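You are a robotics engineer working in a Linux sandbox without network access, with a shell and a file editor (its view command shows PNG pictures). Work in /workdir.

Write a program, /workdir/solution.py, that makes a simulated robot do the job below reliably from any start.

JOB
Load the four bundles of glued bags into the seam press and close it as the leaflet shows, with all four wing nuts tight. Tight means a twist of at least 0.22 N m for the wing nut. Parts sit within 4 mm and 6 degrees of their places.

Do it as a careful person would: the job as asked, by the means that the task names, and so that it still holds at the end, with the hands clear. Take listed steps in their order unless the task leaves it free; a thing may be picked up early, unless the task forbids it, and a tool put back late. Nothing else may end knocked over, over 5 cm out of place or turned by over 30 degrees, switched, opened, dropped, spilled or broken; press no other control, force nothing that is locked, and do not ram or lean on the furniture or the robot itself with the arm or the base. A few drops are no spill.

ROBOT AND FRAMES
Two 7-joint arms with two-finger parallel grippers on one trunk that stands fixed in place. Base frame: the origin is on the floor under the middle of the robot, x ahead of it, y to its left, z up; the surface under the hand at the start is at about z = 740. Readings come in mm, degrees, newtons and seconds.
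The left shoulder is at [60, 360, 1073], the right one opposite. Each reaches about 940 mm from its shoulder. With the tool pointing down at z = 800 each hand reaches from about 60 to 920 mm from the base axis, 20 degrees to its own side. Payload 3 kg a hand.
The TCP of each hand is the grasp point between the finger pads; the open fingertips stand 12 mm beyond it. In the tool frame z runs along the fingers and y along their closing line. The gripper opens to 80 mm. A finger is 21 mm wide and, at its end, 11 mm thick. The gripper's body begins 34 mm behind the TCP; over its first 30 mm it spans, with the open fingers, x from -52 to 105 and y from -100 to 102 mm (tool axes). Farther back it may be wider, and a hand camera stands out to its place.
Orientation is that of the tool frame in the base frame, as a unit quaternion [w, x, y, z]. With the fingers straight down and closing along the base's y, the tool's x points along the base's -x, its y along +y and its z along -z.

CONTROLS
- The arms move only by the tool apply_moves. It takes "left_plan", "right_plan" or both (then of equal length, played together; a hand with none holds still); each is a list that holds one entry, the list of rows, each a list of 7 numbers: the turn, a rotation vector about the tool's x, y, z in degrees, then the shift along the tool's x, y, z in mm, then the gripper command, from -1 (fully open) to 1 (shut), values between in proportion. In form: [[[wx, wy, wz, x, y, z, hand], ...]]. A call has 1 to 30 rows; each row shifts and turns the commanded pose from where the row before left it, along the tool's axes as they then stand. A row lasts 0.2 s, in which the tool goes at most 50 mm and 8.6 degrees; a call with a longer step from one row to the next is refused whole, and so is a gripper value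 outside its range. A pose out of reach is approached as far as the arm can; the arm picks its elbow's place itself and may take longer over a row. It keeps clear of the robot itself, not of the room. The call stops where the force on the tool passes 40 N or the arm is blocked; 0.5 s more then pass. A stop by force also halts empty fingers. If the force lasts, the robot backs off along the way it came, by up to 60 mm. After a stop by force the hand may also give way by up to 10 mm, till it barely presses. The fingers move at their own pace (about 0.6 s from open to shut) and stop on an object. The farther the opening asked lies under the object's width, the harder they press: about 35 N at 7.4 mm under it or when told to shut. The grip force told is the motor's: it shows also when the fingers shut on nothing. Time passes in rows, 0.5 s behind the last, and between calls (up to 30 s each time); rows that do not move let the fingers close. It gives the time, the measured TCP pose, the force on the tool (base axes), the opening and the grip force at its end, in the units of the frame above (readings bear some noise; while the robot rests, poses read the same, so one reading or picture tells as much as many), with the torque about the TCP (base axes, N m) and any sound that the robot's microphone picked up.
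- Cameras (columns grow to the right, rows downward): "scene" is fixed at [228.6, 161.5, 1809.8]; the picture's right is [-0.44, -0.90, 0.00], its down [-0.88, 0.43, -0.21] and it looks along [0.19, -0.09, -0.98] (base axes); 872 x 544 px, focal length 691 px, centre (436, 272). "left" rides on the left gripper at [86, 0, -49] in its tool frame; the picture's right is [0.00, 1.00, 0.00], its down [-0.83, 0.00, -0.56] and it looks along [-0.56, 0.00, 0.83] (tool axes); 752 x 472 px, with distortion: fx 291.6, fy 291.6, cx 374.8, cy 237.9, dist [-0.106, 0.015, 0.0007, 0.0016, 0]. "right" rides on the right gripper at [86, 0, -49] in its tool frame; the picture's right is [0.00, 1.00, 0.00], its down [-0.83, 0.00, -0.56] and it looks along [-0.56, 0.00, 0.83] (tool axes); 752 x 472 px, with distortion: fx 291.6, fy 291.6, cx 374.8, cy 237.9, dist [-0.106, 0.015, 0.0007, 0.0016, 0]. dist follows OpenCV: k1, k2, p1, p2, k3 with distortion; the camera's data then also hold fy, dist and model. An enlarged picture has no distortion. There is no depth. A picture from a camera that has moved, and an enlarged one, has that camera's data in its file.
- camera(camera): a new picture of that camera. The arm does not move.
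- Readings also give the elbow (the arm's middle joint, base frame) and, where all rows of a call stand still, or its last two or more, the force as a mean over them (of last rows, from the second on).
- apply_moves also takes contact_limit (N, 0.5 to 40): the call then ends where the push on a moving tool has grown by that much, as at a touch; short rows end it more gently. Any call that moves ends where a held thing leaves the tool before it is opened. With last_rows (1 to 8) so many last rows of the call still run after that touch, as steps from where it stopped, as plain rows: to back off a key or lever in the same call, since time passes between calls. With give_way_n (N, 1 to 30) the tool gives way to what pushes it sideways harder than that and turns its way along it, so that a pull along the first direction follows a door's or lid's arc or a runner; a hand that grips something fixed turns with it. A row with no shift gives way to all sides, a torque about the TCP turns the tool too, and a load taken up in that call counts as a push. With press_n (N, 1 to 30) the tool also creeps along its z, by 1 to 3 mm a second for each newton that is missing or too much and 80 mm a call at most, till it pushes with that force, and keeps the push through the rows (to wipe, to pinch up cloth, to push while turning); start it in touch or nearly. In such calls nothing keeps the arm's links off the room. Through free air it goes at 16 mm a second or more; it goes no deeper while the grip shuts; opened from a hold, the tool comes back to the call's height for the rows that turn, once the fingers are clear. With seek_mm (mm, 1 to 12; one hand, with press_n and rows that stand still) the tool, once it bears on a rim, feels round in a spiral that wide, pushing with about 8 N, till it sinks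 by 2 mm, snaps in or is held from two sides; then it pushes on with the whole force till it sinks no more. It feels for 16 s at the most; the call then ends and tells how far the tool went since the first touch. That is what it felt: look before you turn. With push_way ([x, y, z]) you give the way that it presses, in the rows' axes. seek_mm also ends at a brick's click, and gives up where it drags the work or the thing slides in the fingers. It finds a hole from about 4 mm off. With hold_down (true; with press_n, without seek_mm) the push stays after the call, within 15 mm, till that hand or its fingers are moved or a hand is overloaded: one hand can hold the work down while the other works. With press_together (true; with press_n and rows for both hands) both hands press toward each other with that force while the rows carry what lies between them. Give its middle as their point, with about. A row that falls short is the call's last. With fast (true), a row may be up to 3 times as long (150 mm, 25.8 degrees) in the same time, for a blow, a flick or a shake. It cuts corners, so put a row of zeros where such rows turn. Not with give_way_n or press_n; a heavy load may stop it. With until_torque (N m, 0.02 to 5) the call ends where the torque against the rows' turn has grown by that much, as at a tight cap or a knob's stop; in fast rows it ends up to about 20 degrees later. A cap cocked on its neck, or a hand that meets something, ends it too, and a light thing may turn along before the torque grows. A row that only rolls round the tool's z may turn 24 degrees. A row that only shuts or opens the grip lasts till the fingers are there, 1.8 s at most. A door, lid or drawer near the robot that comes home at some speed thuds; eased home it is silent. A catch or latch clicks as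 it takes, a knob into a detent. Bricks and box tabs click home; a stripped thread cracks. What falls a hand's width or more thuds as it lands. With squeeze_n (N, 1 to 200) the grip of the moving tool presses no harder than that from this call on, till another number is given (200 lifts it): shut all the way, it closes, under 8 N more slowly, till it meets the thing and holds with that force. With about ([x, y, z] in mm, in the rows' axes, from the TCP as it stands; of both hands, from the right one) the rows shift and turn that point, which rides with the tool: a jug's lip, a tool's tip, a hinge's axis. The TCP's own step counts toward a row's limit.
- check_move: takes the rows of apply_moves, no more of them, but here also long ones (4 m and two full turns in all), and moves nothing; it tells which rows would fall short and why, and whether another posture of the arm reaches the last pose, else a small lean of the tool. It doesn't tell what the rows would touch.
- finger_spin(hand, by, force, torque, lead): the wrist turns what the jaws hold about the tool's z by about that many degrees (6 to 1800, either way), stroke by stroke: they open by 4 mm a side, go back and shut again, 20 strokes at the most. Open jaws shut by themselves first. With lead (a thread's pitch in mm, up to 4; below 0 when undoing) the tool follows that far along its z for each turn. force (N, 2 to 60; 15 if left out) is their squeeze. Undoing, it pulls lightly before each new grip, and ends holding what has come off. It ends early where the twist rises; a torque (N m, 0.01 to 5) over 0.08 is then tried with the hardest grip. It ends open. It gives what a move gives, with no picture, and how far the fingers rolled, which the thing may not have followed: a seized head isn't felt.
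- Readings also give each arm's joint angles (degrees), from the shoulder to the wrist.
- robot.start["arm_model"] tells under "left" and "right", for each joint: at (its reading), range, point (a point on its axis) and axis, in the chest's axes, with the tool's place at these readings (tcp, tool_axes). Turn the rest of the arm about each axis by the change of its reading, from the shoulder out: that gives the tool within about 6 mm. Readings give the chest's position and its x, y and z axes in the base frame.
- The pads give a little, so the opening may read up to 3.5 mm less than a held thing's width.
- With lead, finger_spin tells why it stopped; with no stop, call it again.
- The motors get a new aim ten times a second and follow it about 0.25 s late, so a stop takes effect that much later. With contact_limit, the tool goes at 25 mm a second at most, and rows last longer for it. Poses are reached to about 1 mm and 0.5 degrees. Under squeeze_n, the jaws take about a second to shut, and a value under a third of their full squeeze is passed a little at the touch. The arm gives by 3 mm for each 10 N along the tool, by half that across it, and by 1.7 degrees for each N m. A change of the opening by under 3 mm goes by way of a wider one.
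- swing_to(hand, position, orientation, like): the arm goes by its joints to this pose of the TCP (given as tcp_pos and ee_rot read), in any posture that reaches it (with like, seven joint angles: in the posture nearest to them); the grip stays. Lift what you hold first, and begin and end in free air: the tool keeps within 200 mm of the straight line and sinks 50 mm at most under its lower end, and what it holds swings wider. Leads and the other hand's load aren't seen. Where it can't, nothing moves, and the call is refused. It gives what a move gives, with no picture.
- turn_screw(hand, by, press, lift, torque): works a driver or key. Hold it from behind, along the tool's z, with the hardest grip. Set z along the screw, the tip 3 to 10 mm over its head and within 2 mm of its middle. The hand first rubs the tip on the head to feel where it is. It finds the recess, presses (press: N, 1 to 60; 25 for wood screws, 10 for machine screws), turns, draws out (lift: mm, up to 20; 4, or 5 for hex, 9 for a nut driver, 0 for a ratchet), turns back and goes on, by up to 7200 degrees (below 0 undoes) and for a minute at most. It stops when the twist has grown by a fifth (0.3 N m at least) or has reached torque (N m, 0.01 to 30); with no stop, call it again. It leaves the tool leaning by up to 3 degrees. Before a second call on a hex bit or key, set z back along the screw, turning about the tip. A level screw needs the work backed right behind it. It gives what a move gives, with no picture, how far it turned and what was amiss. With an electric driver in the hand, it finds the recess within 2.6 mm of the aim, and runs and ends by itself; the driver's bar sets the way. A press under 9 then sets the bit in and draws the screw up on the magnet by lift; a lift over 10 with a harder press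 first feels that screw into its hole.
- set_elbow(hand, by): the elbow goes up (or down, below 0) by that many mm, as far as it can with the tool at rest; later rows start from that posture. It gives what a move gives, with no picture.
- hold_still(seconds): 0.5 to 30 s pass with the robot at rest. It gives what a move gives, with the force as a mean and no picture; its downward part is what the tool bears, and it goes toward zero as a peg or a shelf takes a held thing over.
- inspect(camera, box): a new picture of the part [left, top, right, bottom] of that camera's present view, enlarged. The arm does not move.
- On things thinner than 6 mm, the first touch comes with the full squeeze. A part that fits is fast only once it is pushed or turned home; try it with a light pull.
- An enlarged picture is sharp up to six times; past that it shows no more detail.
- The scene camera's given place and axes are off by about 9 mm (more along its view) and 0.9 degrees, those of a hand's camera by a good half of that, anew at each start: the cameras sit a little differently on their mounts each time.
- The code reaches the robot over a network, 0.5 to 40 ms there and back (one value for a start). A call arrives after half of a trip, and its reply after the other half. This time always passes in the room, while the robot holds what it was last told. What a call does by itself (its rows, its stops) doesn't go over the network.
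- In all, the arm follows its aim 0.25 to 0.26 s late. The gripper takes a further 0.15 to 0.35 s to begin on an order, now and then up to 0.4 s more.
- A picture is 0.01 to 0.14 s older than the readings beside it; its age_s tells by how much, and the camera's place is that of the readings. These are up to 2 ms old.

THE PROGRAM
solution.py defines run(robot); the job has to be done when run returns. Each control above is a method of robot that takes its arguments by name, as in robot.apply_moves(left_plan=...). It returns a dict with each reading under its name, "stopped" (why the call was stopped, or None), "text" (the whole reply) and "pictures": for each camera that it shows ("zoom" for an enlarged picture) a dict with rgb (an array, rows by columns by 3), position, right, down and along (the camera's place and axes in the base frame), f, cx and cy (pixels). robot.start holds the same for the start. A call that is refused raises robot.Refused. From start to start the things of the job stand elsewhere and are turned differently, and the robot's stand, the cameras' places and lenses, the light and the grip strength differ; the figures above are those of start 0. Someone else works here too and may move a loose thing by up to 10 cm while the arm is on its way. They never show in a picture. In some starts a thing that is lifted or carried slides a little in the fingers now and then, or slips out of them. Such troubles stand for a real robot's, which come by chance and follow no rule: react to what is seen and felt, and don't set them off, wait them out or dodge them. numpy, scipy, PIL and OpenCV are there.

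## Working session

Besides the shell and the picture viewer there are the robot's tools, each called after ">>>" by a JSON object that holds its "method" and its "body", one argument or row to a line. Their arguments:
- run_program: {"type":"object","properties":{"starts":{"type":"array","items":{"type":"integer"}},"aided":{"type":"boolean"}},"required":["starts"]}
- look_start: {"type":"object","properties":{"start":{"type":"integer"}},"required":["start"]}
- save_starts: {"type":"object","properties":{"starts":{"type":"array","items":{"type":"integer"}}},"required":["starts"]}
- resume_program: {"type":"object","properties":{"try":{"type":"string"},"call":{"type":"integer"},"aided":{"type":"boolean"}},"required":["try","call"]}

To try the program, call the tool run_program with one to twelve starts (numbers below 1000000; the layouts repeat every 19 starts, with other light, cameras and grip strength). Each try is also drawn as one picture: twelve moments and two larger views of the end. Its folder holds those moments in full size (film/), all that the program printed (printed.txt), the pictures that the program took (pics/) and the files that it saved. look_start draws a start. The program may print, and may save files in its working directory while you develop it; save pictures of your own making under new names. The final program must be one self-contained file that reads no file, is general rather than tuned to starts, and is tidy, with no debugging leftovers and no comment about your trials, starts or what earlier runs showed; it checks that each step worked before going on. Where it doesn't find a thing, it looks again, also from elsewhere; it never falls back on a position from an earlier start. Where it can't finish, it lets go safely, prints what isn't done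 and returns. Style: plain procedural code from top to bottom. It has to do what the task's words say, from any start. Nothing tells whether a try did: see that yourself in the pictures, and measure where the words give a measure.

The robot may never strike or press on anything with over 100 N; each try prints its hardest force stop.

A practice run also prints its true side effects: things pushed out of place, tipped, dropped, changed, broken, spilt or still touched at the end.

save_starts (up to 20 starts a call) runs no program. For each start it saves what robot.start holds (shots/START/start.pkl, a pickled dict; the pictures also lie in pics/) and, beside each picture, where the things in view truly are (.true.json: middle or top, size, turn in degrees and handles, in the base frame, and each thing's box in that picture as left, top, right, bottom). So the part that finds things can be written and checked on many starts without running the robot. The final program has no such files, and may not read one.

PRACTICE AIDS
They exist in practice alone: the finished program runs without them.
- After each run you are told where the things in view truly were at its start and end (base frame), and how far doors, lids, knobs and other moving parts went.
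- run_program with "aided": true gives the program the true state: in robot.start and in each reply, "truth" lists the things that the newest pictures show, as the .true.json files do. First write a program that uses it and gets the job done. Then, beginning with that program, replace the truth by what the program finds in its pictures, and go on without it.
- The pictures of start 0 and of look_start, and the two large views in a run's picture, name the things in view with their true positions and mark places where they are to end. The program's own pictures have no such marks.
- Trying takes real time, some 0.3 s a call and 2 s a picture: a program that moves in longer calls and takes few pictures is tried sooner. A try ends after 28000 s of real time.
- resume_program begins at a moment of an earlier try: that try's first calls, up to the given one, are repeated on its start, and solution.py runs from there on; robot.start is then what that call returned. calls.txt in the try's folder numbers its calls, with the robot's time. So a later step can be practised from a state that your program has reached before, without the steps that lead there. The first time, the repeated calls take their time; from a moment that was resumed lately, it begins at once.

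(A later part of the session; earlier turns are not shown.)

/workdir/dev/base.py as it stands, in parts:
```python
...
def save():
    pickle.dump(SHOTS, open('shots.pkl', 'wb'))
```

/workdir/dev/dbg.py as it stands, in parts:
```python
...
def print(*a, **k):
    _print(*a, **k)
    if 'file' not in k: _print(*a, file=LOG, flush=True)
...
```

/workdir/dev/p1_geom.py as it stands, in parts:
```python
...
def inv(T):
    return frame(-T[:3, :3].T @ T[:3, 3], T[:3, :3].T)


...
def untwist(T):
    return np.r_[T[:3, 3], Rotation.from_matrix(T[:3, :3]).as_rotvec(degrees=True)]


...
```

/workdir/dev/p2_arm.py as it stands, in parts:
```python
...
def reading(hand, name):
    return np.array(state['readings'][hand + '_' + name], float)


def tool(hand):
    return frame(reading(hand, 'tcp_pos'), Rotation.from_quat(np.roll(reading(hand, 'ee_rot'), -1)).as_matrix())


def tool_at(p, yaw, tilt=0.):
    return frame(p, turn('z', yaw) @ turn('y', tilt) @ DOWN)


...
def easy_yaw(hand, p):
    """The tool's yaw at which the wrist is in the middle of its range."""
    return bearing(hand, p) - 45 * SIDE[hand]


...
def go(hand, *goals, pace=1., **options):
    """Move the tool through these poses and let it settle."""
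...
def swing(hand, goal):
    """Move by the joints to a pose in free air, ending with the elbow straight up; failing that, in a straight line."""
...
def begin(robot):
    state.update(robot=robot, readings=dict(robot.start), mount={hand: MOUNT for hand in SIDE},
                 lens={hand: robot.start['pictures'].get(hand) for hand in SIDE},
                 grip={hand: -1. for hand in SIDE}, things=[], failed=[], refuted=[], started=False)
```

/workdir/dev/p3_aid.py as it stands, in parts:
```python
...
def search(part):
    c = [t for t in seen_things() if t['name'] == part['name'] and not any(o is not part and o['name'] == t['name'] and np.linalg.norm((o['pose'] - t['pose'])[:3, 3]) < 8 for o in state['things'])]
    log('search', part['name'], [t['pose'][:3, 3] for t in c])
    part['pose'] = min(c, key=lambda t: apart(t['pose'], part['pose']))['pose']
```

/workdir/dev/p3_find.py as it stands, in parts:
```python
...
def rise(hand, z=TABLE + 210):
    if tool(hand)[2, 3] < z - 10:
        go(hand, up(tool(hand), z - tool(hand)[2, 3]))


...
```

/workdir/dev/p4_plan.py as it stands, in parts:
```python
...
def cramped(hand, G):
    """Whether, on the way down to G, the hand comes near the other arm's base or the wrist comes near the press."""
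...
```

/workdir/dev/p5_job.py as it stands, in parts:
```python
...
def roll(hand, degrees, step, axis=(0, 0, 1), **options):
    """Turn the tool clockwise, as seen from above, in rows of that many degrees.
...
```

>>> {"method": "run_program", "body": {
  "starts": [114,115,116,117,118,119,120,121,122,123,124,125]
}}

```text
start 114: the program ran to its end; ended at 1972 s after 1002 calls; force stops 0; side effects: none; picture: runs/058_start114/film.png
truly, at the start (base frame, mm): press bed middle [400.0, 74.0, 794.0], turned -89.0 degrees; glued sleeve bundle middle [327.0, -224.0, 749.0], turned 99.0 degrees; glued sleeve bundle middle [410.0, -185.0, 749.0], turned -90.0 degrees; thin middle board middle [352.0, 367.0, 748.0], turned -91.0 degrees; glued sleeve bundle middle [482.0, -154.0, 749.0], turned -90.0 degrees; glued sleeve bundle middle [576.0, -181.0, 749.0], turned -90.0 degrees; green top board middle [562.0, 428.0, 756.0], turned -98.0 degrees; clamp bar middle [513.0, 90.0, 746.0], turned 0.0 degrees; clamp bar middle [586.0, -10.0, 746.0], turned 21.0 degrees; thick washer middle [655.0, 36.0, 744.0], turned -62.0 degrees; thick washer middle [630.0, 179.0, 744.0], turned -171.0 degrees; thick washer middle [289.0, -89.0, 744.0], turned -67.0 degrees; thick washer middle [662.0, 231.0, 744.0], turned 87.0 degrees; wing nut middle [531.0, 228.0, 751.0], turned 117.0 degrees; wing nut middle [572.0, 157.0, 751.0], turned 147.0 degrees; wing nut middle [269.0, 88.0, 751.0], turned 80.0 degrees
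truly, at the end (base frame, mm): press bed middle [397.0, 77.0, 794.0], turned -90.0 degrees; thin middle board middle [398.0, 79.0, 790.0], turned -90.0 degrees; green top board middle [398.0, 79.0, 821.0], turned -90.0 degrees; clamp bar middle [398.0, 178.0, 823.0], turned 90.0 degrees; clamp bar middle [396.0, -22.0, 823.0], turned 90.0 degrees; thick washer middle [341.0, -22.0, 834.0], turned -87.0 degrees; thick washer middle [342.0, 178.0, 834.0], turned -179.0 degrees; thick washer middle [452.0, -22.0, 833.0], turned -72.0 degrees; thick washer middle [453.0, 177.0, 833.0], turned 79.0 degrees; wing nut middle [452.0, -23.0, 849.0], turned 146.0 degrees; wing nut middle [454.0, 177.0, 849.0], turned 42.0 degrees; wing nut middle [340.0, -22.0, 850.0], turned 158.0 degrees; wing nut middle [342.0, 178.0, 850.0], turned 17.0 degrees
The washer is not where it was seen; looking again.
The clamp bar does not go onto the studs; looking again.
The press is loaded and closed, and all four wing nuts are tight.

start 115: the program ran to its end; ended at 2033 s after 1012 calls; force stops 0; side effects: none; picture: runs/058_start115/film.png
truly, at the start (base frame, mm): press bed middle [396.0, 135.0, 794.0], turned 91.0 degrees; glued sleeve bundle middle [315.0, -221.0, 749.0], turned -95.0 degrees; glued sleeve bundle middle [406.0, -205.0, 749.0], turned -88.0 degrees; thin middle board middle [342.0, 435.0, 748.0], turned -96.0 degrees; glued sleeve bundle middle [495.0, -222.0, 749.0], turned -82.0 degrees; glued sleeve bundle middle [597.0, -249.0, 749.0], turned 98.0 degrees; green top board middle [532.0, 479.0, 756.0], turned -96.0 degrees; clamp bar middle [521.0, 96.0, 746.0], turned 3.0 degrees; clamp bar middle [602.0, -27.0, 746.0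], turned 23.0 degrees; thick washer middle [567.0, 150.0, 744.0], turned -84.0 degrees; thick washer middle [656.0, 310.0, 744.0], turned -162.0 degrees; thick washer middle [522.0, -72.0, 744.0], turned -158.0 degrees; thick washer middle [663.0, 203.0, 744.0], turned 26.0 degrees; wing nut middle [603.0, 206.0, 751.0], turned 166.0 degrees; wing nut middle [718.0, -197.0, 751.0], turned 59.0 degrees; wing nut middle [585.0, 105.0, 751.0], turned 2.0 degrees
truly, at the end (base frame, mm): press bed middle [389.0, 130.0, 794.0], turned 88.0 degrees; thin middle board middle [389.0, 132.0, 790.0], turned -92.0 degrees; green top board middle [390.0, 131.0, 821.0], turned -93.0 degrees; clamp bar middle [386.0, 31.0, 823.0], turned 87.0 degrees; clamp bar middle [393.0, 231.0, 823.0], turned 87.0 degrees; thick washer middle [338.0, 233.0, 834.0], turned -72.0 degrees; thick washer middle [329.0, 33.0, 833.0], turned -170.0 degrees; thick washer middle [441.0, 29.0, 833.0], turned -151.0 degrees; thick washer middle [449.0, 228.0, 834.0], turned 20.0 degrees; wing nut middle [329.0, 33.0, 849.0], turned 88.0 degrees; wing nut middle [337.0, 233.0, 850.0], turned -140.0 degrees; wing nut middle [449.0, 228.0, 849.0], turned -81.0 degrees; wing nut middle [441.0, 28.0, 849.0], turned -78.0 degrees
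The bundle slipped out of the fingers; looking again.
The press is loaded and closed, and all four wing nuts are tight.

start 116: the program ran to its end; ended at 1884 s after 931 calls; force stops 0; side effects: none; picture: runs/058_start116/film.png
truly, at the start (base frame, mm): press bed middle [328.0, 54.0, 794.0], turned -90.0 degrees; glued sleeve bundle middle [284.0, -248.0, 749.0], turned -93.0 degrees; glued sleeve bundle middle [360.0, -235.0, 749.0], turned -90.0 degrees; thin middle board middle [332.0, 327.0, 748.0], turned -95.0 degrees; glued sleeve bundle middle [482.0, -237.0, 749.0], turned -64.0 degrees; glued sleeve bundle middle [591.0, -284.0, 749.0], turned -89.0 degrees; green top board middle [519.0, 373.0, 756.0], turned 89.0 degrees; clamp bar middle [451.0, 39.0, 746.0], turned 3.0 degrees; clamp bar middle [561.0, 23.0, 746.0], turned -10.0 degrees; thick washer middle [216.0, 158.0, 744.0], turned -106.0 degrees; thick washer middle [607.0, 132.0, 744.0], turned -56.0 degrees; thick washer middle [317.0, -127.0, 744.0], turned 11.0 degrees; thick washer middle [377.0, -116.0, 744.0], turned 3.0 degrees; wing nut middle [502.0, 87.0, 751.0], turned 88.0 degrees; wing nut middle [582.0, -165.0, 751.0], turned -38.0 degrees; wing nut middle [465.0, 190.0, 751.0], turned 37.0 degrees
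truly, at the end (base frame, mm): press bed middle [327.0, 52.0, 794.0], turned -91.0 degrees; thin middle board middle [329.0, 52.0, 790.0], turned -90.0 degrees; green top board middle [329.0, 50.0, 822.0], turned 90.0 degrees; clamp bar middle [327.0, -47.0, 824.0], turned -91.0 degrees; clamp bar middle [329.0, 151.0, 824.0], turned 89.0 degrees; thick washer middle [272.0, 152.0, 834.0], turned -114.0 degrees; thick washer middle [384.0, 150.0, 834.0], turned -69.0 degrees; thick washer middle [271.0, -48.0, 834.0], turned 10.0 degrees; thick washer middle [383.0, -48.0, 834.0], turned -17.0 degrees; wing nut middle [272.0, 152.0, 850.0], turned -176.0 degrees; wing nut middle [382.0, -49.0, 850.0], turned 67.0 degrees; wing nut middle [270.0, -48.0, 850.0], turned -135.0 degrees; wing nut middle [384.0, 151.0, 850.0], turned -138.0 degrees
The press is loaded and closed, and all four wing nuts are tight.

start 117: the program ran to its end; ended at 1848 s after 891 calls; force stops 0; side effects: none; picture: runs/058_start117/film.png
truly, at the start (base frame, mm): press bed middle [380.0, -28.0, 794.0], turned -88.0 degrees; glued sleeve bundle middle [312.0, -281.0, 749.0], turned 100.0 degrees; glued sleeve bundle middle [409.0, -350.0, 749.0], turned 91.0 degrees; thin middle board middle [357.0, 266.0, 748.0], turned -95.0 degrees; glued sleeve bundle middle [502.0, -273.0, 749.0], turned -97.0 degrees; glued sleeve bundle middle [623.0, -283.0, 749.0], turned -92.0 degrees; green top board middle [540.0, 314.0, 756.0], turned -92.0 degrees; clamp bar middle [500.0, 36.0, 746.0], turned -5.0 degrees; clamp bar middle [562.0, -18.0, 746.0], turned 8.0 degrees; thick washer middle [266.0, -42.0, 744.0], turned 87.0 degrees; thick washer middle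 [677.0, 150.0, 744.0], turned 160.0 degrees; thick washer middle [660.0, 85.0, 744.0], turned 136.0 degrees; thick washer middle [614.0, -90.0, 744.0], turned 104.0 degrees; wing nut middle [576.0, 121.0, 751.0], turned -21.0 degrees; wing nut middle [515.0, 152.0, 751.0], turned -46.0 degrees; wing nut middle [585.0, -155.0, 751.0], turned 101.0 degrees
truly, at the end (base frame, mm): press bed middle [376.0, -30.0, 794.0], turned -88.0 degrees; thin middle board middle [376.0, -30.0, 790.0], turned -88.0 degrees; green top board middle [376.0, -29.0, 821.0], turned -88.0 degrees; clamp bar middle [381.0, -129.0, 823.0], turned -88.0 degrees; clamp bar middle [372.0, 71.0, 823.0], turned -88.0 degrees; thick washer middle [317.0, 68.0, 834.0], turned 130.0 degrees; thick washer middle [324.0, -131.0, 834.0], turned 137.0 degrees; thick washer middle [427.0, 73.0, 834.0], turned 129.0 degrees; thick washer middle [436.0, -126.0, 834.0], turned 112.0 degrees; wing nut middle [316.0, 68.0, 850.0], turned 40.0 degrees; wing nut middle [324.0, -132.0, 849.0], turned -30.0 degrees; wing nut middle [435.0, -127.0, 849.0], turned 172.0 degrees; wing nut middle [428.0, 72.0, 850.0], turned -11.0 degrees
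The press is loaded and closed, and all four wing nuts are tight.

start 118: the program ran to its end; ended at 1891 s after 928 calls; force stops 0; side effects: none; picture: runs/058_start118/film.png
truly, at the start (base frame, mm): press bed middle [383.0, -10.0, 794.0], turned -90.0 degrees; glued sleeve bundle middle [303.0, -358.0, 749.0], turned -98.0 degrees; glued sleeve bundle middle [419.0, -329.0, 749.0], turned -96.0 degrees; thin middle board middle [371.0, 311.0, 748.0], turned -79.0 degrees; glued sleeve bundle middle [510.0, -278.0, 749.0], turned -88.0 degrees; glued sleeve bundle middle [602.0, -297.0, 749.0], turned -90.0 degrees; green top board middle [657.0, 359.0, 756.0], turned -38.0 degrees; clamp bar middle [522.0, 85.0, 746.0], turned -3.0 degrees; clamp bar middle [568.0, -10.0, 746.0], turned 0.0 degrees; thick washer middle [636.0, 11.0, 744.0], turned 175.0 degrees; thick washer middle [267.0, -28.0, 744.0], turned -52.0 degrees; thick washer middle [643.0, -30.0, 744.0], turned 83.0 degrees; thick washer middle [571.0, 163.0, 744.0], turned -147.0 degrees; wing nut middle [503.0, -77.0, 751.0], turned 109.0 degrees; wing nut middle [635.0, 72.0, 751.0], turned 177.0 degrees; wing nut middle [617.0, -166.0, 751.0], turned -104.0 degrees
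truly, at the end (base frame, mm): press bed middle [386.0, -8.0, 794.0], turned -90.0 degrees; thin middle board middle [385.0, -9.0, 790.0], turned -90.0 degrees; green top board middle [388.0, -7.0, 822.0], turned -90.0 degrees; clamp bar middle [385.0, -107.0, 824.0], turned -90.0 degrees; clamp bar middle [387.0, 92.0, 824.0], turned 90.0 degrees; thick washer middle [330.0, -107.0, 834.0], turned 161.0 degrees; thick washer middle [332.0, 92.0, 834.0], turned -96.0 degrees; thick washer middle [443.0, 91.0, 834.0], turned 81.0 degrees; thick washer middle [442.0, -107.0, 834.0], turned -143.0 degrees; wing nut middle [442.0, -108.0, 850.0], turned -17.0 degrees; wing nut middle [331.0, 93.0, 850.0], turned -81.0 degrees; wing nut middle [330.0, -107.0, 850.0], turned 45.0 degrees; wing nut middle [443.0, 92.0, 850.0], turned 157.0 degrees
The press is loaded and closed, and all four wing nuts are tight.

start 119: the program ran to its end; ended at 1863 s after 951 calls; force stops 0; side effects: none; picture: runs/058_start119/film.png
truly, at the start (base frame, mm): press bed middle [330.0, 4.0, 794.0], turned -89.0 degrees; glued sleeve bundle middle [286.0, -385.0, 749.0], turned -90.0 degrees; glued sleeve bundle middle [363.0, -311.0, 749.0], turned -88.0 degrees; thin middle board middle [300.0, 285.0, 748.0], turned -87.0 degrees; glued sleeve bundle middle [454.0, -281.0, 749.0], turned -88.0 degrees; glued sleeve bundle middle [529.0, -281.0, 749.0], turned -91.0 degrees; green top board middle [493.0, 295.0, 756.0], turned -92.0 degrees; clamp bar middle [495.0, 62.0, 746.0], turned 25.0 degrees; clamp bar middle [530.0, -131.0, 746.0], turned -77.0 degrees; thick washer middle [217.0, 17.0, 744.0], turned 13.0 degrees; thick washer middle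 [489.0, -41.0, 744.0], turned -96.0 degrees; thick washer middle [670.0, -288.0, 744.0], turned 137.0 degrees; thick washer middle [593.0, -302.0, 744.0], turned -75.0 degrees; wing nut middle [568.0, 15.0, 751.0], turned -109.0 degrees; wing nut middle [586.0, 111.0, 751.0], turned 52.0 degrees; wing nut middle [604.0, 269.0, 751.0], turned -81.0 degrees
truly, at the end (base frame, mm): press bed middle [329.0, 5.0, 794.0], turned -89.0 degrees; thin middle board middle [330.0, 6.0, 790.0], turned -88.0 degrees; green top board middle [331.0, 6.0, 822.0], turned -89.0 degrees; clamp bar middle [333.0, -93.0, 824.0], turned -89.0 degrees; clamp bar middle [327.0, 106.0, 824.0], turned -89.0 degrees; thick washer middle [276.0, -95.0, 834.0], turned 8.0 degrees; thick washer middle [383.0, 107.0, 834.0], turned -79.0 degrees; thick washer middle [388.0, -92.0, 834.0], turned 143.0 degrees; thick washer middle [272.0, 104.0, 834.0], turned -81.0 degrees; wing nut middle [271.0, 104.0, 850.0], turned 23.0 degrees; wing nut middle [388.0, -93.0, 850.0], turned 56.0 degrees; wing nut middle [276.0, -96.0, 850.0], turned -35.0 degrees; wing nut middle [383.0, 107.0, 850.0], turned 118.0 degrees
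The clamp bar does not go down to its place; looking again.
The clamp bar slipped out of the fingers; looking again.
The wing nut slipped out of the fingers; looking again.
The press is loaded and closed, and all four wing nuts are tight.

start 120: the program ran to its end; ended at 1937 s after 996 calls; force stops 0; side effects: none; picture: runs/058_start120/film.png
truly, at the start (base frame, mm): press bed middle [386.0, -1.0, 794.0], turned -82.0 degrees; glued sleeve bundle middle [312.0, -284.0, 749.0], turned -78.0 degrees; glued sleeve bundle middle [414.0, -403.0, 749.0], turned -98.0 degrees; thin middle board middle [365.0, 311.0, 748.0], turned -90.0 degrees; glued sleeve bundle middle [511.0, -312.0, 749.0], turned 92.0 degrees; glued sleeve bundle middle [584.0, -285.0, 749.0], turned -90.0 degrees; green top board middle [537.0, 310.0, 756.0], turned -90.0 degrees; clamp bar middle [514.0, -31.0, 746.0], turned -1.0 degrees; clamp bar middle [563.0, -58.0, 746.0], turned 177.0 degrees; thick washer middle [540.0, 142.0, 744.0], turned 159.0 degrees; thick washer middle [692.0, 207.0, 744.0], turned 149.0 degrees; thick washer middle [520.0, -196.0, 744.0], turned -33.0 degrees; thick washer middle [573.0, -174.0, 744.0], turned -13.0 degrees; wing nut middle [655.0, -78.0, 751.0], turned -70.0 degrees; wing nut middle [630.0, 141.0, 751.0], turned -17.0 degrees; wing nut middle [625.0, 39.0, 751.0], turned -78.0 degrees
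truly, at the end (base frame, mm): press bed middle [385.0, -2.0, 794.0], turned -84.0 degrees; thin middle board middle [386.0, -2.0, 790.0], turned -84.0 degrees; glued sleeve bundle middle [424.0, 2.0, 796.0], turned 96.0 degrees; green top board middle [386.0, -2.0, 821.0], turned -84.0 degrees; clamp bar middle [396.0, -101.0, 823.0], turned -84.0 degrees; clamp bar middle [375.0, 97.0, 823.0], turned -84.0 degrees; thick washer middle [431.0, 102.0, 834.0], turned 180.0 degrees; thick washer middle [320.0, 91.0, 834.0], turned 151.0 degrees; thick washer middle [340.0, -107.0, 833.0], turned -30.0 degrees; thick washer middle [451.0, -96.0, 833.0], turned -19.0 degrees; wing nut middle [319.0, 91.0, 850.0], turned 126.0 degrees; wing nut middle [431.0, 103.0, 850.0], turned 2.0 degrees; wing nut middle [340.0, -108.0, 849.0], turned -132.0 degrees; wing nut middle [451.0, -96.0, 849.0], turned -33.0 degrees
The clamp bar is not where it was seen; looking again.
The washer slipped out of the fingers; looking again.
The wing nut slipped out of the fingers; looking again.
The press is loaded and closed, and all four wing nuts are tight.

start 121: the program ran to its end; ended at 1931 s after 999 calls; force stops 0; side effects: none; picture: runs/058_start121/film.png
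truly, at the start (base frame, mm): press bed middle [375.0, -56.0, 794.0], turned 92.0 degrees; glued sleeve bundle middle [300.0, -286.0, 749.0], turned -91.0 degrees; glued sleeve bundle middle [403.0, -298.0, 749.0], turned -97.0 degrees; thin middle board middle [342.0, 316.0, 748.0], turned -91.0 degrees; glued sleeve bundle middle [493.0, -302.0, 749.0], turned -96.0 degrees; glued sleeve bundle middle [594.0, -291.0, 749.0], turned -93.0 degrees; green top board middle [561.0, 314.0, 756.0], turned -93.0 degrees; clamp bar middle [514.0, -67.0, 746.0], turned -7.0 degrees; clamp bar middle [569.0, -14.0, 746.0], turned 4.0 degrees; thick washer middle [629.0, -56.0, 744.0], turned -106.0 degrees; thick washer middle [581.0, -151.0, 744.0], turned -62.0 degrees; thick washer middle [263.0, -91.0, 744.0], turned 4.0 degrees; thick washer middle [651.0, -108.0, 744.0], turned -165.0 degrees; wing nut middle [595.0, 124.0, 751.0], turned 57.0 degrees; wing nut middle [671.0, -244.0, 751.0], turned -63.0 degrees; wing nut middle [765.0, -261.0, 751.0], turned -16.0 degrees
truly, at the end (base frame, mm): press bed middle [373.0, -55.0, 794.0], turned 92.0 degrees; thin middle board middle [373.0, -56.0, 790.0], turned -88.0 degrees; green top board middle [374.0, -55.0, 822.0], turned -88.0 degrees; clamp bar middle [377.0, -155.0, 824.0], turned -88.0 degrees; clamp bar middle [371.0, 44.0, 824.0], turned -88.0 degrees; thick washer middle [315.0, 43.0, 834.0], turned -115.0 degrees; thick washer middle [432.0, -153.0, 834.0], turned -57.0 degrees; thick washer middle [321.0, -156.0, 834.0], turned -44.0 degrees; thick washer middle [426.0, 47.0, 834.0], turned -138.0 degrees; wing nut middle [315.0, 43.0, 850.0], turned 121.0 degrees; wing nut middle [320.0, -157.0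, 850.0], turned 132.0 degrees; wing nut middle [427.0, 46.0, 850.0], turned 164.0 degrees; wing nut middle [432.0, -154.0, 850.0], turned 134.0 degrees
The clamp bar does not go onto the studs; looking again.
The press is loaded and closed, and all four wing nuts are tight.

start 122: the program ran to its end; ended at 1789 s after 903 calls; force stops 0; side effects: none; picture: runs/058_start122/film.png
truly, at the start (base frame, mm): press bed middle [397.0, -9.0, 794.0], turned -88.0 degrees; glued sleeve bundle middle [316.0, -251.0, 749.0], turned -97.0 degrees; glued sleeve bundle middle [414.0, -244.0, 749.0], turned -93.0 degrees; thin middle board middle [357.0, 277.0, 748.0], turned -84.0 degrees; glued sleeve bundle middle [529.0, -288.0, 749.0], turned -85.0 degrees; glued sleeve bundle middle [681.0, -360.0, 749.0], turned -100.0 degrees; green top board middle [546.0, 288.0, 756.0], turned -91.0 degrees; clamp bar middle [513.0, -10.0, 746.0], turned 0.0 degrees; clamp bar middle [278.0, -67.0, 746.0], turned -2.0 degrees; thick washer middle [641.0, 120.0, 744.0], turned -133.0 degrees; thick washer middle [276.0, 98.0, 744.0], turned -30.0 degrees; thick washer middle [669.0, 15.0, 744.0], turned 123.0 degrees; thick washer middle [567.0, -127.0, 744.0], turned 73.0 degrees; wing nut middle [664.0, 275.0, 751.0], turned 17.0 degrees; wing nut middle [618.0, -39.0, 751.0], turned -102.0 degrees; wing nut middle [582.0, 82.0, 751.0], turned 33.0 degrees
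truly, at the end (base frame, mm): press bed middle [395.0, -8.0, 794.0], turned -90.0 degrees; thin middle board middle [396.0, -8.0, 790.0], turned -90.0 degrees; green top board middle [396.0, -7.0, 822.0], turned -90.0 degrees; clamp bar middle [396.0, -107.0, 824.0], turned -90.0 degrees; clamp bar middle [394.0, 93.0, 824.0], turned 90.0 degrees; thick washer middle [450.0, 93.0, 834.0], turned -139.0 degrees; thick washer middle [452.0, -106.0, 834.0], turned -81.0 degrees; thick washer middle [340.0, -107.0, 835.0], turned 128.0 degrees; thick washer middle [339.0, 93.0, 835.0], turned 65.0 degrees; wing nut middle [451.0, 93.0, 849.0], turned -12.0 degrees; wing nut middle [451.0, -107.0, 849.0], turned -174.0 degrees; wing nut middle [339.0, -108.0, 850.0], turned -50.0 degrees; wing nut middle [339.0, 92.0, 850.0], turned 59.0 degrees
The press is loaded and closed, and all four wing nuts are tight.

start 123: the program ran to its end; ended at 2283 s after 1107 calls; force stops 0; side effects: none; picture: runs/058_start123/film.png
truly, at the start (base frame, mm): press bed middle [383.0, 12.0, 794.0], turned 83.0 degrees; glued sleeve bundle middle [307.0, -375.0, 749.0], turned -69.0 degrees; glued sleeve bundle middle [410.0, -285.0, 749.0], turned -90.0 degrees; thin middle board middle [360.0, 327.0, 748.0], turned -97.0 degrees; glued sleeve bundle middle [521.0, -317.0, 749.0], turned -92.0 degrees; glued sleeve bundle middle [635.0, -343.0, 749.0], turned 105.0 degrees; green top board middle [638.0, 348.0, 756.0], turned 175.0 degrees; clamp bar middle [515.0, -57.0, 746.0], turned 0.0 degrees; clamp bar middle [581.0, -5.0, 746.0], turned 10.0 degrees; thick washer middle [610.0, -215.0, 744.0], turned -39.0 degrees; thick washer middle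 [501.0, 206.0, 744.0], turned 166.0 degrees; thick washer middle [310.0, -243.0, 744.0], turned 145.0 degrees; thick washer middle [487.0, -198.0, 744.0], turned 130.0 degrees; wing nut middle [600.0, 136.0, 751.0], turned 145.0 degrees; wing nut middle [654.0, 7.0, 751.0], turned -17.0 degrees; wing nut middle [575.0, -169.0, 751.0], turned -165.0 degrees
truly, at the end (base frame, mm): press bed middle [379.0, 12.0, 794.0], turned 83.0 degrees; thin middle board middle [380.0, 12.0, 790.0], turned -97.0 degrees; green top board middle [380.0, 13.0, 822.0], turned 83.0 degrees; clamp bar middle [367.0, -86.0, 824.0], turned 83.0 degrees; clamp bar middle [391.0, 111.0, 824.0], turned 83.0 degrees; thick washer middle [311.0, -79.0, 834.0], turned -45.0 degrees; thick washer middle [447.0, 104.0, 834.0], turned 158.0 degrees; thick washer middle [337.0, 118.0, 834.0], turned 150.0 degrees; thick washer middle [422.0, -93.0, 834.0], turned 130.0 degrees; wing nut middle [336.0, 119.0, 850.0], turned 2.0 degrees; wing nut middle [311.0, -80.0, 850.0], turned 75.0 degrees; wing nut middle [422.0, -94.0, 850.0], turned -132.0 degrees; wing nut middle [447.0, 104.0, 850.0], turned 156.0 degrees
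The bundle slipped out of the fingers; looking again.
The bundle slipped out of the fingers; looking again.
The bundle slipped out of the fingers; looking again.
The bundle is out of reach for this grip; looking again.
The bundle is out of reach for this grip; looking again.
The wing nut was not gripped; looking again.
The press is loaded and closed, and all four wing nuts are tight.

start 124: the program ran to its end; ended at 1902 s after 952 calls; force stops 0; side effects: none; picture: runs/058_start124/film.png
truly, at the start (base frame, mm): press bed middle [393.0, -4.0, 794.0], turned -92.0 degrees; glued sleeve bundle middle [323.0, -263.0, 749.0], turned -93.0 degrees; glued sleeve bundle middle [422.0, -325.0, 749.0], turned -87.0 degrees; thin middle board middle [381.0, 311.0, 748.0], turned -90.0 degrees; glued sleeve bundle middle [500.0, -282.0, 749.0], turned -89.0 degrees; glued sleeve bundle middle [724.0, -347.0, 749.0], turned 64.0 degrees; green top board middle [561.0, 316.0, 756.0], turned 95.0 degrees; clamp bar middle [523.0, 0.0, 746.0], turned -1.0 degrees; clamp bar middle [569.0, -36.0, 746.0], turned -2.0 degrees; thick washer middle [271.0, 118.0, 744.0], turned -177.0 degrees; thick washer middle [629.0, 48.0, 744.0], turned -142.0 degrees; thick washer middle [399.0, -191.0, 744.0], turned 17.0 degrees; thick washer middle [524.0, -116.0, 744.0], turned 88.0 degrees; wing nut middle [606.0, 107.0, 751.0], turned -137.0 degrees; wing nut middle [633.0, 0.0, 751.0], turned 159.0 degrees; wing nut middle [598.0, -198.0, 751.0], turned 125.0 degrees
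truly, at the end (base frame, mm): press bed middle [390.0, -5.0, 794.0], turned -93.0 degrees; thin middle board middle [391.0, -5.0, 790.0], turned -92.0 degrees; green top board middle [391.0, -5.0, 821.0], turned 88.0 degrees; clamp bar middle [387.0, -104.0, 823.0], turned -92.0 degrees; clamp bar middle [395.0, 95.0, 823.0], turned 88.0 degrees; thick washer middle [450.0, 92.0, 834.0], turned 124.0 degrees; thick washer middle [442.0, -107.0, 834.0], turned -139.0 degrees; thick washer middle [330.0, -103.0, 834.0], turned 20.0 degrees; thick washer middle [339.0, 98.0, 834.0], turned 91.0 degrees; wing nut middle [339.0, 97.0, 850.0], turned -66.0 degrees; wing nut middle [451.0, 92.0, 849.0], turned 158.0 degrees; wing nut middle [442.0, -108.0, 849.0], turned 158.0 degrees; wing nut middle [330.0, -103.0, 850.0], turned -4.0 degrees
The clamp bar is not where it was seen; looking again.
The press is loaded and closed, and all four wing nuts are tight.

start 125: the program ran to its end; ended at 1725 s after 867 calls; force stops 0; side effects: none; picture: runs/058_start125/film.png
truly, at the start (base frame, mm): press bed middle [421.0, 129.0, 794.0], turned -90.0 degrees; glued sleeve bundle middle [355.0, -132.0, 749.0], turned -98.0 degrees; glued sleeve bundle middle [462.0, -266.0, 749.0], turned 88.0 degrees; thin middle board middle [412.0, 434.0, 748.0], turned -92.0 degrees; glued sleeve bundle middle [548.0, -128.0, 749.0], turned -87.0 degrees; glued sleeve bundle middle [636.0, -232.0, 749.0], turned 92.0 degrees; green top board middle [596.0, 434.0, 756.0], turned -89.0 degrees; clamp bar middle [551.0, 127.0, 746.0], turned -6.0 degrees; clamp bar middle [622.0, 103.0, 746.0], turned -15.0 degrees; thick washer middle [599.0, 271.0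, 744.0], turned 42.0 degrees; thick washer middle [538.0, 276.0, 744.0], turned 129.0 degrees; thick washer middle [712.0, -27.0, 744.0], turned -101.0 degrees; thick washer middle [473.0, -98.0, 744.0], turned -170.0 degrees; wing nut middle [707.0, 244.0, 751.0], turned -160.0 degrees; wing nut middle [653.0, 250.0, 751.0], turned 86.0 degrees; wing nut middle [698.0, 86.0, 751.0], turned 46.0 degrees
truly, at the end (base frame, mm): press bed middle [416.0, 129.0, 794.0], turned -90.0 degrees; thin middle board middle [416.0, 129.0, 790.0], turned -90.0 degrees; green top board middle [418.0, 128.0, 822.0], turned -90.0 degrees; clamp bar middle [418.0, 228.0, 824.0], turned 90.0 degrees; clamp bar middle [417.0, 30.0, 824.0], turned -90.0 degrees; thick washer middle [360.0, 29.0, 834.0], turned 38.0 degrees; thick washer middle [473.0, 228.0, 834.0], turned 167.0 degrees; thick washer middle [361.0, 229.0, 834.0], turned -73.0 degrees; thick washer middle [472.0, 29.0, 834.0], turned -166.0 degrees; wing nut middle [360.0, 29.0, 850.0], turned -117.0 degrees; wing nut middle [361.0, 229.0, 850.0], turned -168.0 degrees; wing nut middle [473.0, 228.0, 850.0], turned 84.0 degrees; wing nut middle [472.0, 28.0, 850.0], turned -100.0 degrees
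The bundle is not where it was seen; looking again.
The press is loaded and closed, and all four wing nuts are tight.
```

```bash
cd /workdir/runs; cat 058_start123/printed.txt | cut -c1-200; python - <<'E'
from PIL import Image
import glob
W=Image.new('RGB',(4*480,3*300))
for i,s in enumerate(range(114,126)):
    f=sorted(glob.glob(f'058_start{s}/film/*.png'))[-1]
    im=Image.open(f).convert('RGB')
    if i==0: print(im.size)
    W.paste(im.resize((480,300)),((i%4)*480,(i//4)*300))
W.save('/workdir/pics/ends58.png')
E
```

```text
The bundle slipped out of the fingers; looking again.
The bundle slipped out of the fingers; looking again.
The bundle slipped out of the fingers; looking again.
The bundle is out of reach for this grip; looking again.
The bundle is out of reach for this grip; looking again.
The wing nut was not gripped; looking again.
The press is loaded and closed, and all four wing nuts are tight.
(640, 400)
```

View /workdir/pics/ends58.png

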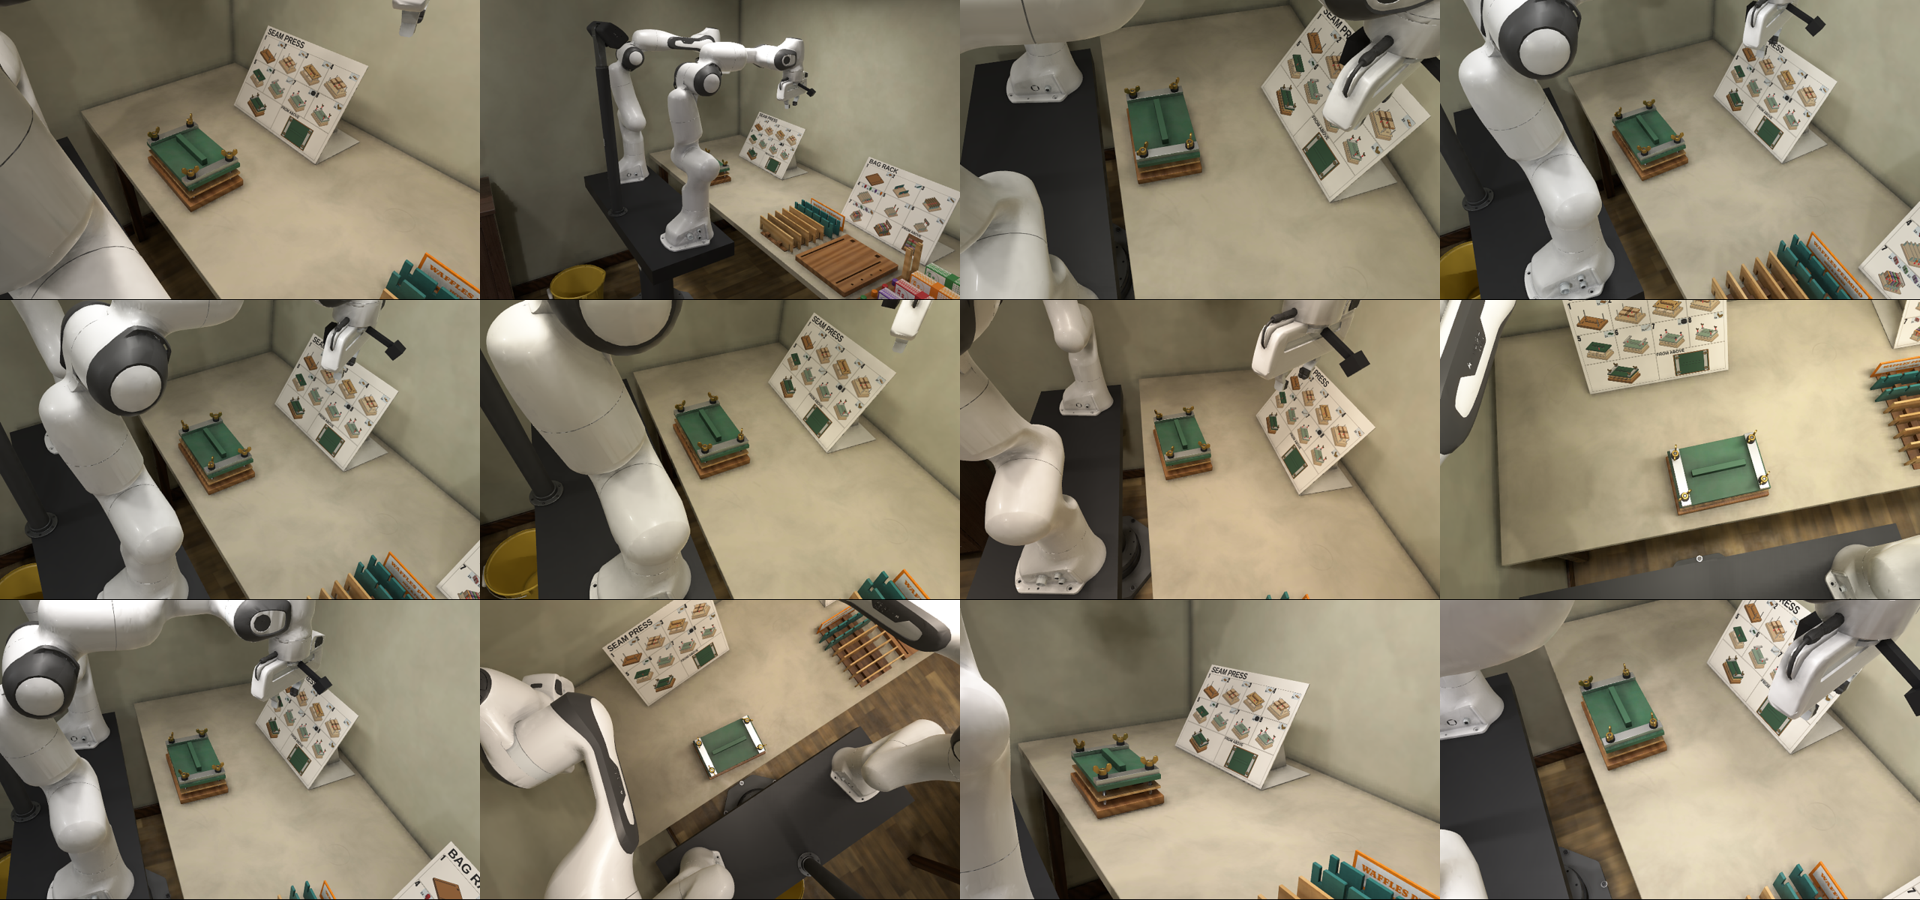

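View /workdir/runs/058_start123/film.png

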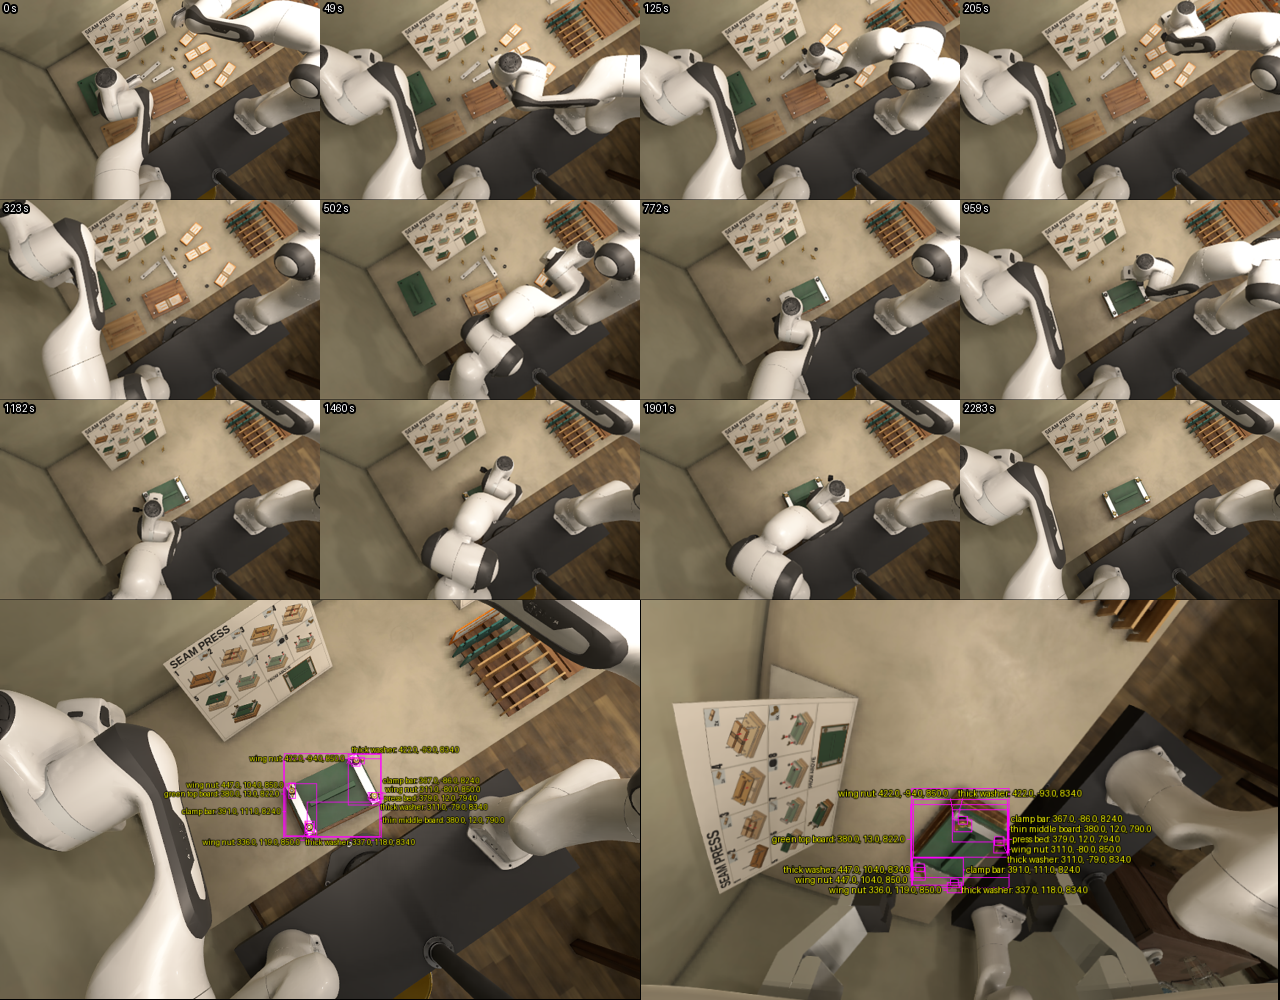

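```bash
cd /workdir/dev; cp ../solution.py old/final1/solution_final_058.py; cat build.py; cat dbg.py | head -90; cat stop.py; grep -c "hop" ../runs/05[17]_*/log.txt | tr '\n' ' '; echo; grep -h "onto the studs" ../runs/0[45]*/log.txt | sort | uniq -c
```

```text
import sys,pickle,base64,zlib,os
from show import folder
# build.py [aid] [RUN:STEP] [extra.py]
a=sys.argv[1:]
parts=['p1_geom.py','dbg.py','p2_arm.py','p3_aid.py' if 'aid' in a else 'p3_find.py','p4_plan.py','p5_job.py']+[x for x in a if x.endswith('.py')]
if 'final' in a: parts.remove('dbg.py')
s=''.join(open(p).read()+('\n\n' if p=='p1_geom.py' else '') for p in parts)
if 'final' in a:
    s=''.join(l for l in s.splitlines(True) if not l.rstrip().endswith('# DEV'))
    import re; s=re.sub(r'\n{4,}','\n\n\n',s)
for x in a:
    if ':' in x:
        run,k=x.split(':')
        b=pickle.load(open(folder(run)+'/points.pkl','rb'))[int(k)]
        s=s.replace('SAVED = None','SAVED = %r'%base64.b64encode(zlib.compress(b)))
        print('resume',os.path.basename(folder(run)),'call',pickle.loads(b)['calls'])
open('../solution.py','w').write(s)
compile(s,'s','exec')
import pickle, time
PICS = []
T_START = time.time()
LOG = open('log.txt', 'w')
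_print = print
def print(*a, **k):
    _print(*a, **k)
    if 'file' not in k: _print(*a, file=LOG, flush=True)
def log(*a):
    with np.printoptions(precision=2, suppress=True, linewidth=200):
        print(f"[{state.get('calls', 0)} {state['readings']['time']:.0f}s]", *[round(float(v), 2) if isinstance(v, (float, np.floating)) else v for v in a], file=LOG, flush=True)
def extra(reply):
    return [l for l in reply['text'].split('\n') if not l.startswith(('time', 'left_', 'right_', 'chest')) and 'joints allow' not in l]
def note_call(control, reply):
    e = [l.replace("; the commanded pose now lies on the row's line, as far along as the tool got", '').replace('the force on the tool changed by as much as was asked', 'touch') for l in extra(reply) if not l.startswith(('stops so far', 'hardest press', 'taken')) and 'times; it has' not in l]
    if e: log('    *', control, e)
    if 'left_elbow' in reply:
        y = reply['left_elbow'][1]
        if y > max(410, state.get('elbow_y', 0)) + 3:
            state['elbow_y'] = y; log('    ! left elbow', reading('left', 'elbow'), reading('left', 'joint angles'))
def keep(pic):
    pic['call'] = state['calls']
    pic['marks'] = []
    q = {k: v for k, v in pic.items() if k not in ('soft', 'rgb', 'maps')}
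    q['png'] = cv2.imencode('.jpg', pic['rgb'], [cv2.IMWRITE_JPEG_QUALITY, 97, cv2.IMWRITE_JPEG_SAMPLING_FACTOR, cv2.IMWRITE_JPEG_SAMPLING_FACTOR_444])[1]
    PICS.append(q)
def dump():
    import resource
    pickle.dump(PICS, open('pics.pkl', 'wb'))
    pickle.dump({k: v for k, v in state.items() if k not in ('robot', 'readings')}, open('state.pkl', 'wb'))
    print('real', round(time.time() - T_START), 'MB', resource.getrusage(0).ru_maxrss // 1000, 'cpu', round(time.process_time()))
def truth(name):
    return [flat([*t['centre'][:2], t['foot_top_z'][0]], t['yaw']) for t in state['robot'].start['truth'] if name in t['name']]
def ft(hand):
    return np.r_[reading(hand, 'force'), reading(hand, 'torque')]

POINTS = {}
SAVED = None
def checkpoint(k):
    state['step'] = k
    POINTS[k] = pickle.dumps({n: ({h: {a: (b[:, :, :0] if a == 'rgb' else b) for a, b in l.items()} for h, l in v.items()} if n == 'lens' else v) for n, v in state.items() if n not in ('robot', 'readings')})
    pickle.dump(POINTS, open('points.pkl', 'wb'))
    log('STEP', k)
def restore():
    if SAVED:
        import base64, zlib
        state.update(pickle.loads(zlib.decompress(base64.b64decode(SAVED))))
        order('hold_still', seconds=.5)

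NAMES={'press bed':'bed','glued sleeve bundle':'bundle','thin middle board':'middle board','green top board':'top board','clamp bar':'clamp bar','thick washer':'washer','wing nut':'wing nut'}
MAX_SETBACKS = 14

_checkpoint = checkpoint
def checkpoint(k):
    first = state.setdefault('first step', k)
    _checkpoint(k)
    if k >= first + 2: raise KeyboardInterrupt
../runs/051_start100/log.txt:11 ../runs/051_start101/log.txt:4 ../runs/051_start90/log.txt:6 ../runs/051_start91/log.txt:8 ../runs/051_start92/log.txt:4 ../runs/051_start93/log.txt:6 ../runs/051_start94/log.txt:6 ../runs/051_start95/log.txt:4 ../runs/051_start96/log.txt:4 ../runs/051_start97/log.txt:7 ../runs/051_start98/log.txt:5 ../runs/051_start99/log.txt:6 ../runs/057_start102/log.txt:7 ../runs/057_start103/log.txt:4 ../runs/057_start104/log.txt:10 ../runs/057_start105/log.txt:4 ../runs/057_start106/log.txt:13 ../runs/057_start107/log.txt:4 ../runs/057_start108/log.txt:4 ../runs/057_start109/log.txt:17 ../runs/057_start110/log.txt:9 ../runs/057_start111/log.txt:5 ../runs/057_start112/log.txt:9 ../runs/057_start113/log.txt:4 
      3 The clamp bar does not go onto the studs; looking again.
      1 The middle board does not go onto the studs; looking again.
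```

```bash
cd /workdir/runs; python - <<'E'
import glob,re
for f in sorted(glob.glob('05[17]_*/log.txt')):
    L=open(f).read().split('\n'); out=[]
    for i,l in enumerate(L):
        if '    studs' in l:
            hops=[]
            for m in L[i+1:i+30]:
                if ' hop ' in m: hops.append(m)
                elif '*' in m: continue
                else: break
            last=re.search(r'hop (\[.*?\]) (\w+)',hops[-1]).groups() if hops else None
            out.append((len(hops),last))
    print(f[:13],out)
E
```

```text
051_start100/ [(1, ('[0. 0.]', 'False')), (8, ('[3. 0.]', 'False'))]
051_start101/ [(1, ('[0. 0.]', 'False')), (1, ('[0. 0.]', 'False'))]
051_start90/l [(3, ('[0.75 1.3 ]', 'False')), (1, ('[0. 0.]', 'False'))]
051_start91/l [(1, ('[0. 0.]', 'True')), (5, ('[-1.5  0. ]', 'False'))]
051_start92/l [(1, ('[0. 0.]', 'False')), (1, ('[0. 0.]', 'False'))]
051_start93/l [(1, ('[0. 0.]', 'False')), (3, ('[0.75 1.3 ]', 'False'))]
051_start94/l [(3, ('[0.75 1.3 ]', 'False')), (1, ('[0. 0.]', 'False'))]
051_start95/l [(1, ('[0. 0.]', 'False')), (1, ('[0. 0.]', 'False'))]
051_start96/l [(1, ('[0. 0.]', 'False')), (1, ('[0. 0.]', 'False'))]
051_start97/l [(4, ('[-0.75  1.3 ]', 'False')), (1, ('[0. 0.]', 'False'))]
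051_start98/l [(1, ('[0. 0.]', 'False')), (1, ('[0. 0.]', 'False'))]
051_start99/l [(1, ('[0. 0.]', 'False')), (3, ('[0.75 1.3 ]', 'False'))]
057_start102/ [(1, ('[0. 0.]', 'False')), (4, ('[-0.75  1.3 ]', 'False'))]
057_start103/ [(1, ('[0. 0.]', 'False')), (1, ('[0. 0.]', 'False'))]
057_start104/ [(7, ('[ 0.75 -1.3 ]', 'False')), (1, ('[0. 0.]', 'False'))]
057_start105/ [(1, ('[0. 0.]', 'False')), (1, ('[0. 0.]', 'False'))]
057_start106/ [(5, ('[-1.5  0. ]', 'False')), (6, ('[-0.75 -1.3 ]', 'False'))]
057_start107/ [(1, ('[0. 0.]', 'False')), (1, ('[0. 0.]', 'True'))]
057_start108/ [(1, ('[0. 0.]', 'False')), (1, ('[0. 0.]', 'False'))]
057_start109/ [(1, ('[0. 0.]', 'False')), (14, ('[-3.  0.]', 'False'))]
057_start110/ [(1, ('[0. 0.]', 'False')), (6, ('[-0.75 -1.3 ]', 'False'))]
057_start111/ [(2, ('[1.5 0. ]', 'False')), (1, ('[0. 0.]', 'False'))]
057_start112/ [(1, ('[0. 0.]', 'False')), (6, ('[-0.75 -1.3 ]', 'False'))]
057_start113/ [(1, ('[0. 0.]', 'True')), (1, ('[0. 0.]', 'False'))]
```

```bash
cd /workdir/dev; cat > exp_park.py <<'E'


def run(robot):
    begin(robot)
    rise('left'); rise('right')
    swing('left', tool_at((560, 340, 1230), -100))
    goals = [((296, -338), 47), ((290, -327), 47), ((302, -354), 47), ((307, -375), 47), ((260, -310), 30), ((280, -330), 25), ((274, -200), 20), ((260, -283), 30), ((330, -400), 47), ((296, -338), 80)]
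    for p in [(690, -340, 1230), (740, -340, 1130), (600, -620, 1230), (430, -700, 1230), (690, -340, 1330)]:
        if tool('left')[1, 3] < 0:
            go('left', tool_at((450, 0, 1000), -60))
        swing('right', tool_at(p, 110))
        print('PARK', p, reading('right', 'tcp_pos'), reading('right', 'elbow'), reading('right', 'joint angles'))
        swing('left', tool_at((380, -130, 1000), -70))
        for (x, y), w in goals:
            T, rows = tool('left'), []
            for z in (963, 920, 883, 850, 810, 764):
                G = tool_at((x, y, z), easy_yaw('left', (x, y)) + w)
                rows.append([float(v) for v in np.roll(untwist(inv(T) @ G), 3)] + [-1]); T = G
            try:
                r = robot.check_move(left_plan=[rows])
                print((x, y), w, 'cramped' if cramped('left', G) else '', r['text'].replace('\n', ' | ')[:260])
            except robot.Refused as e:
                print('refused', e)
E
python build.py exp_park.py
```

```text
(no output)
```

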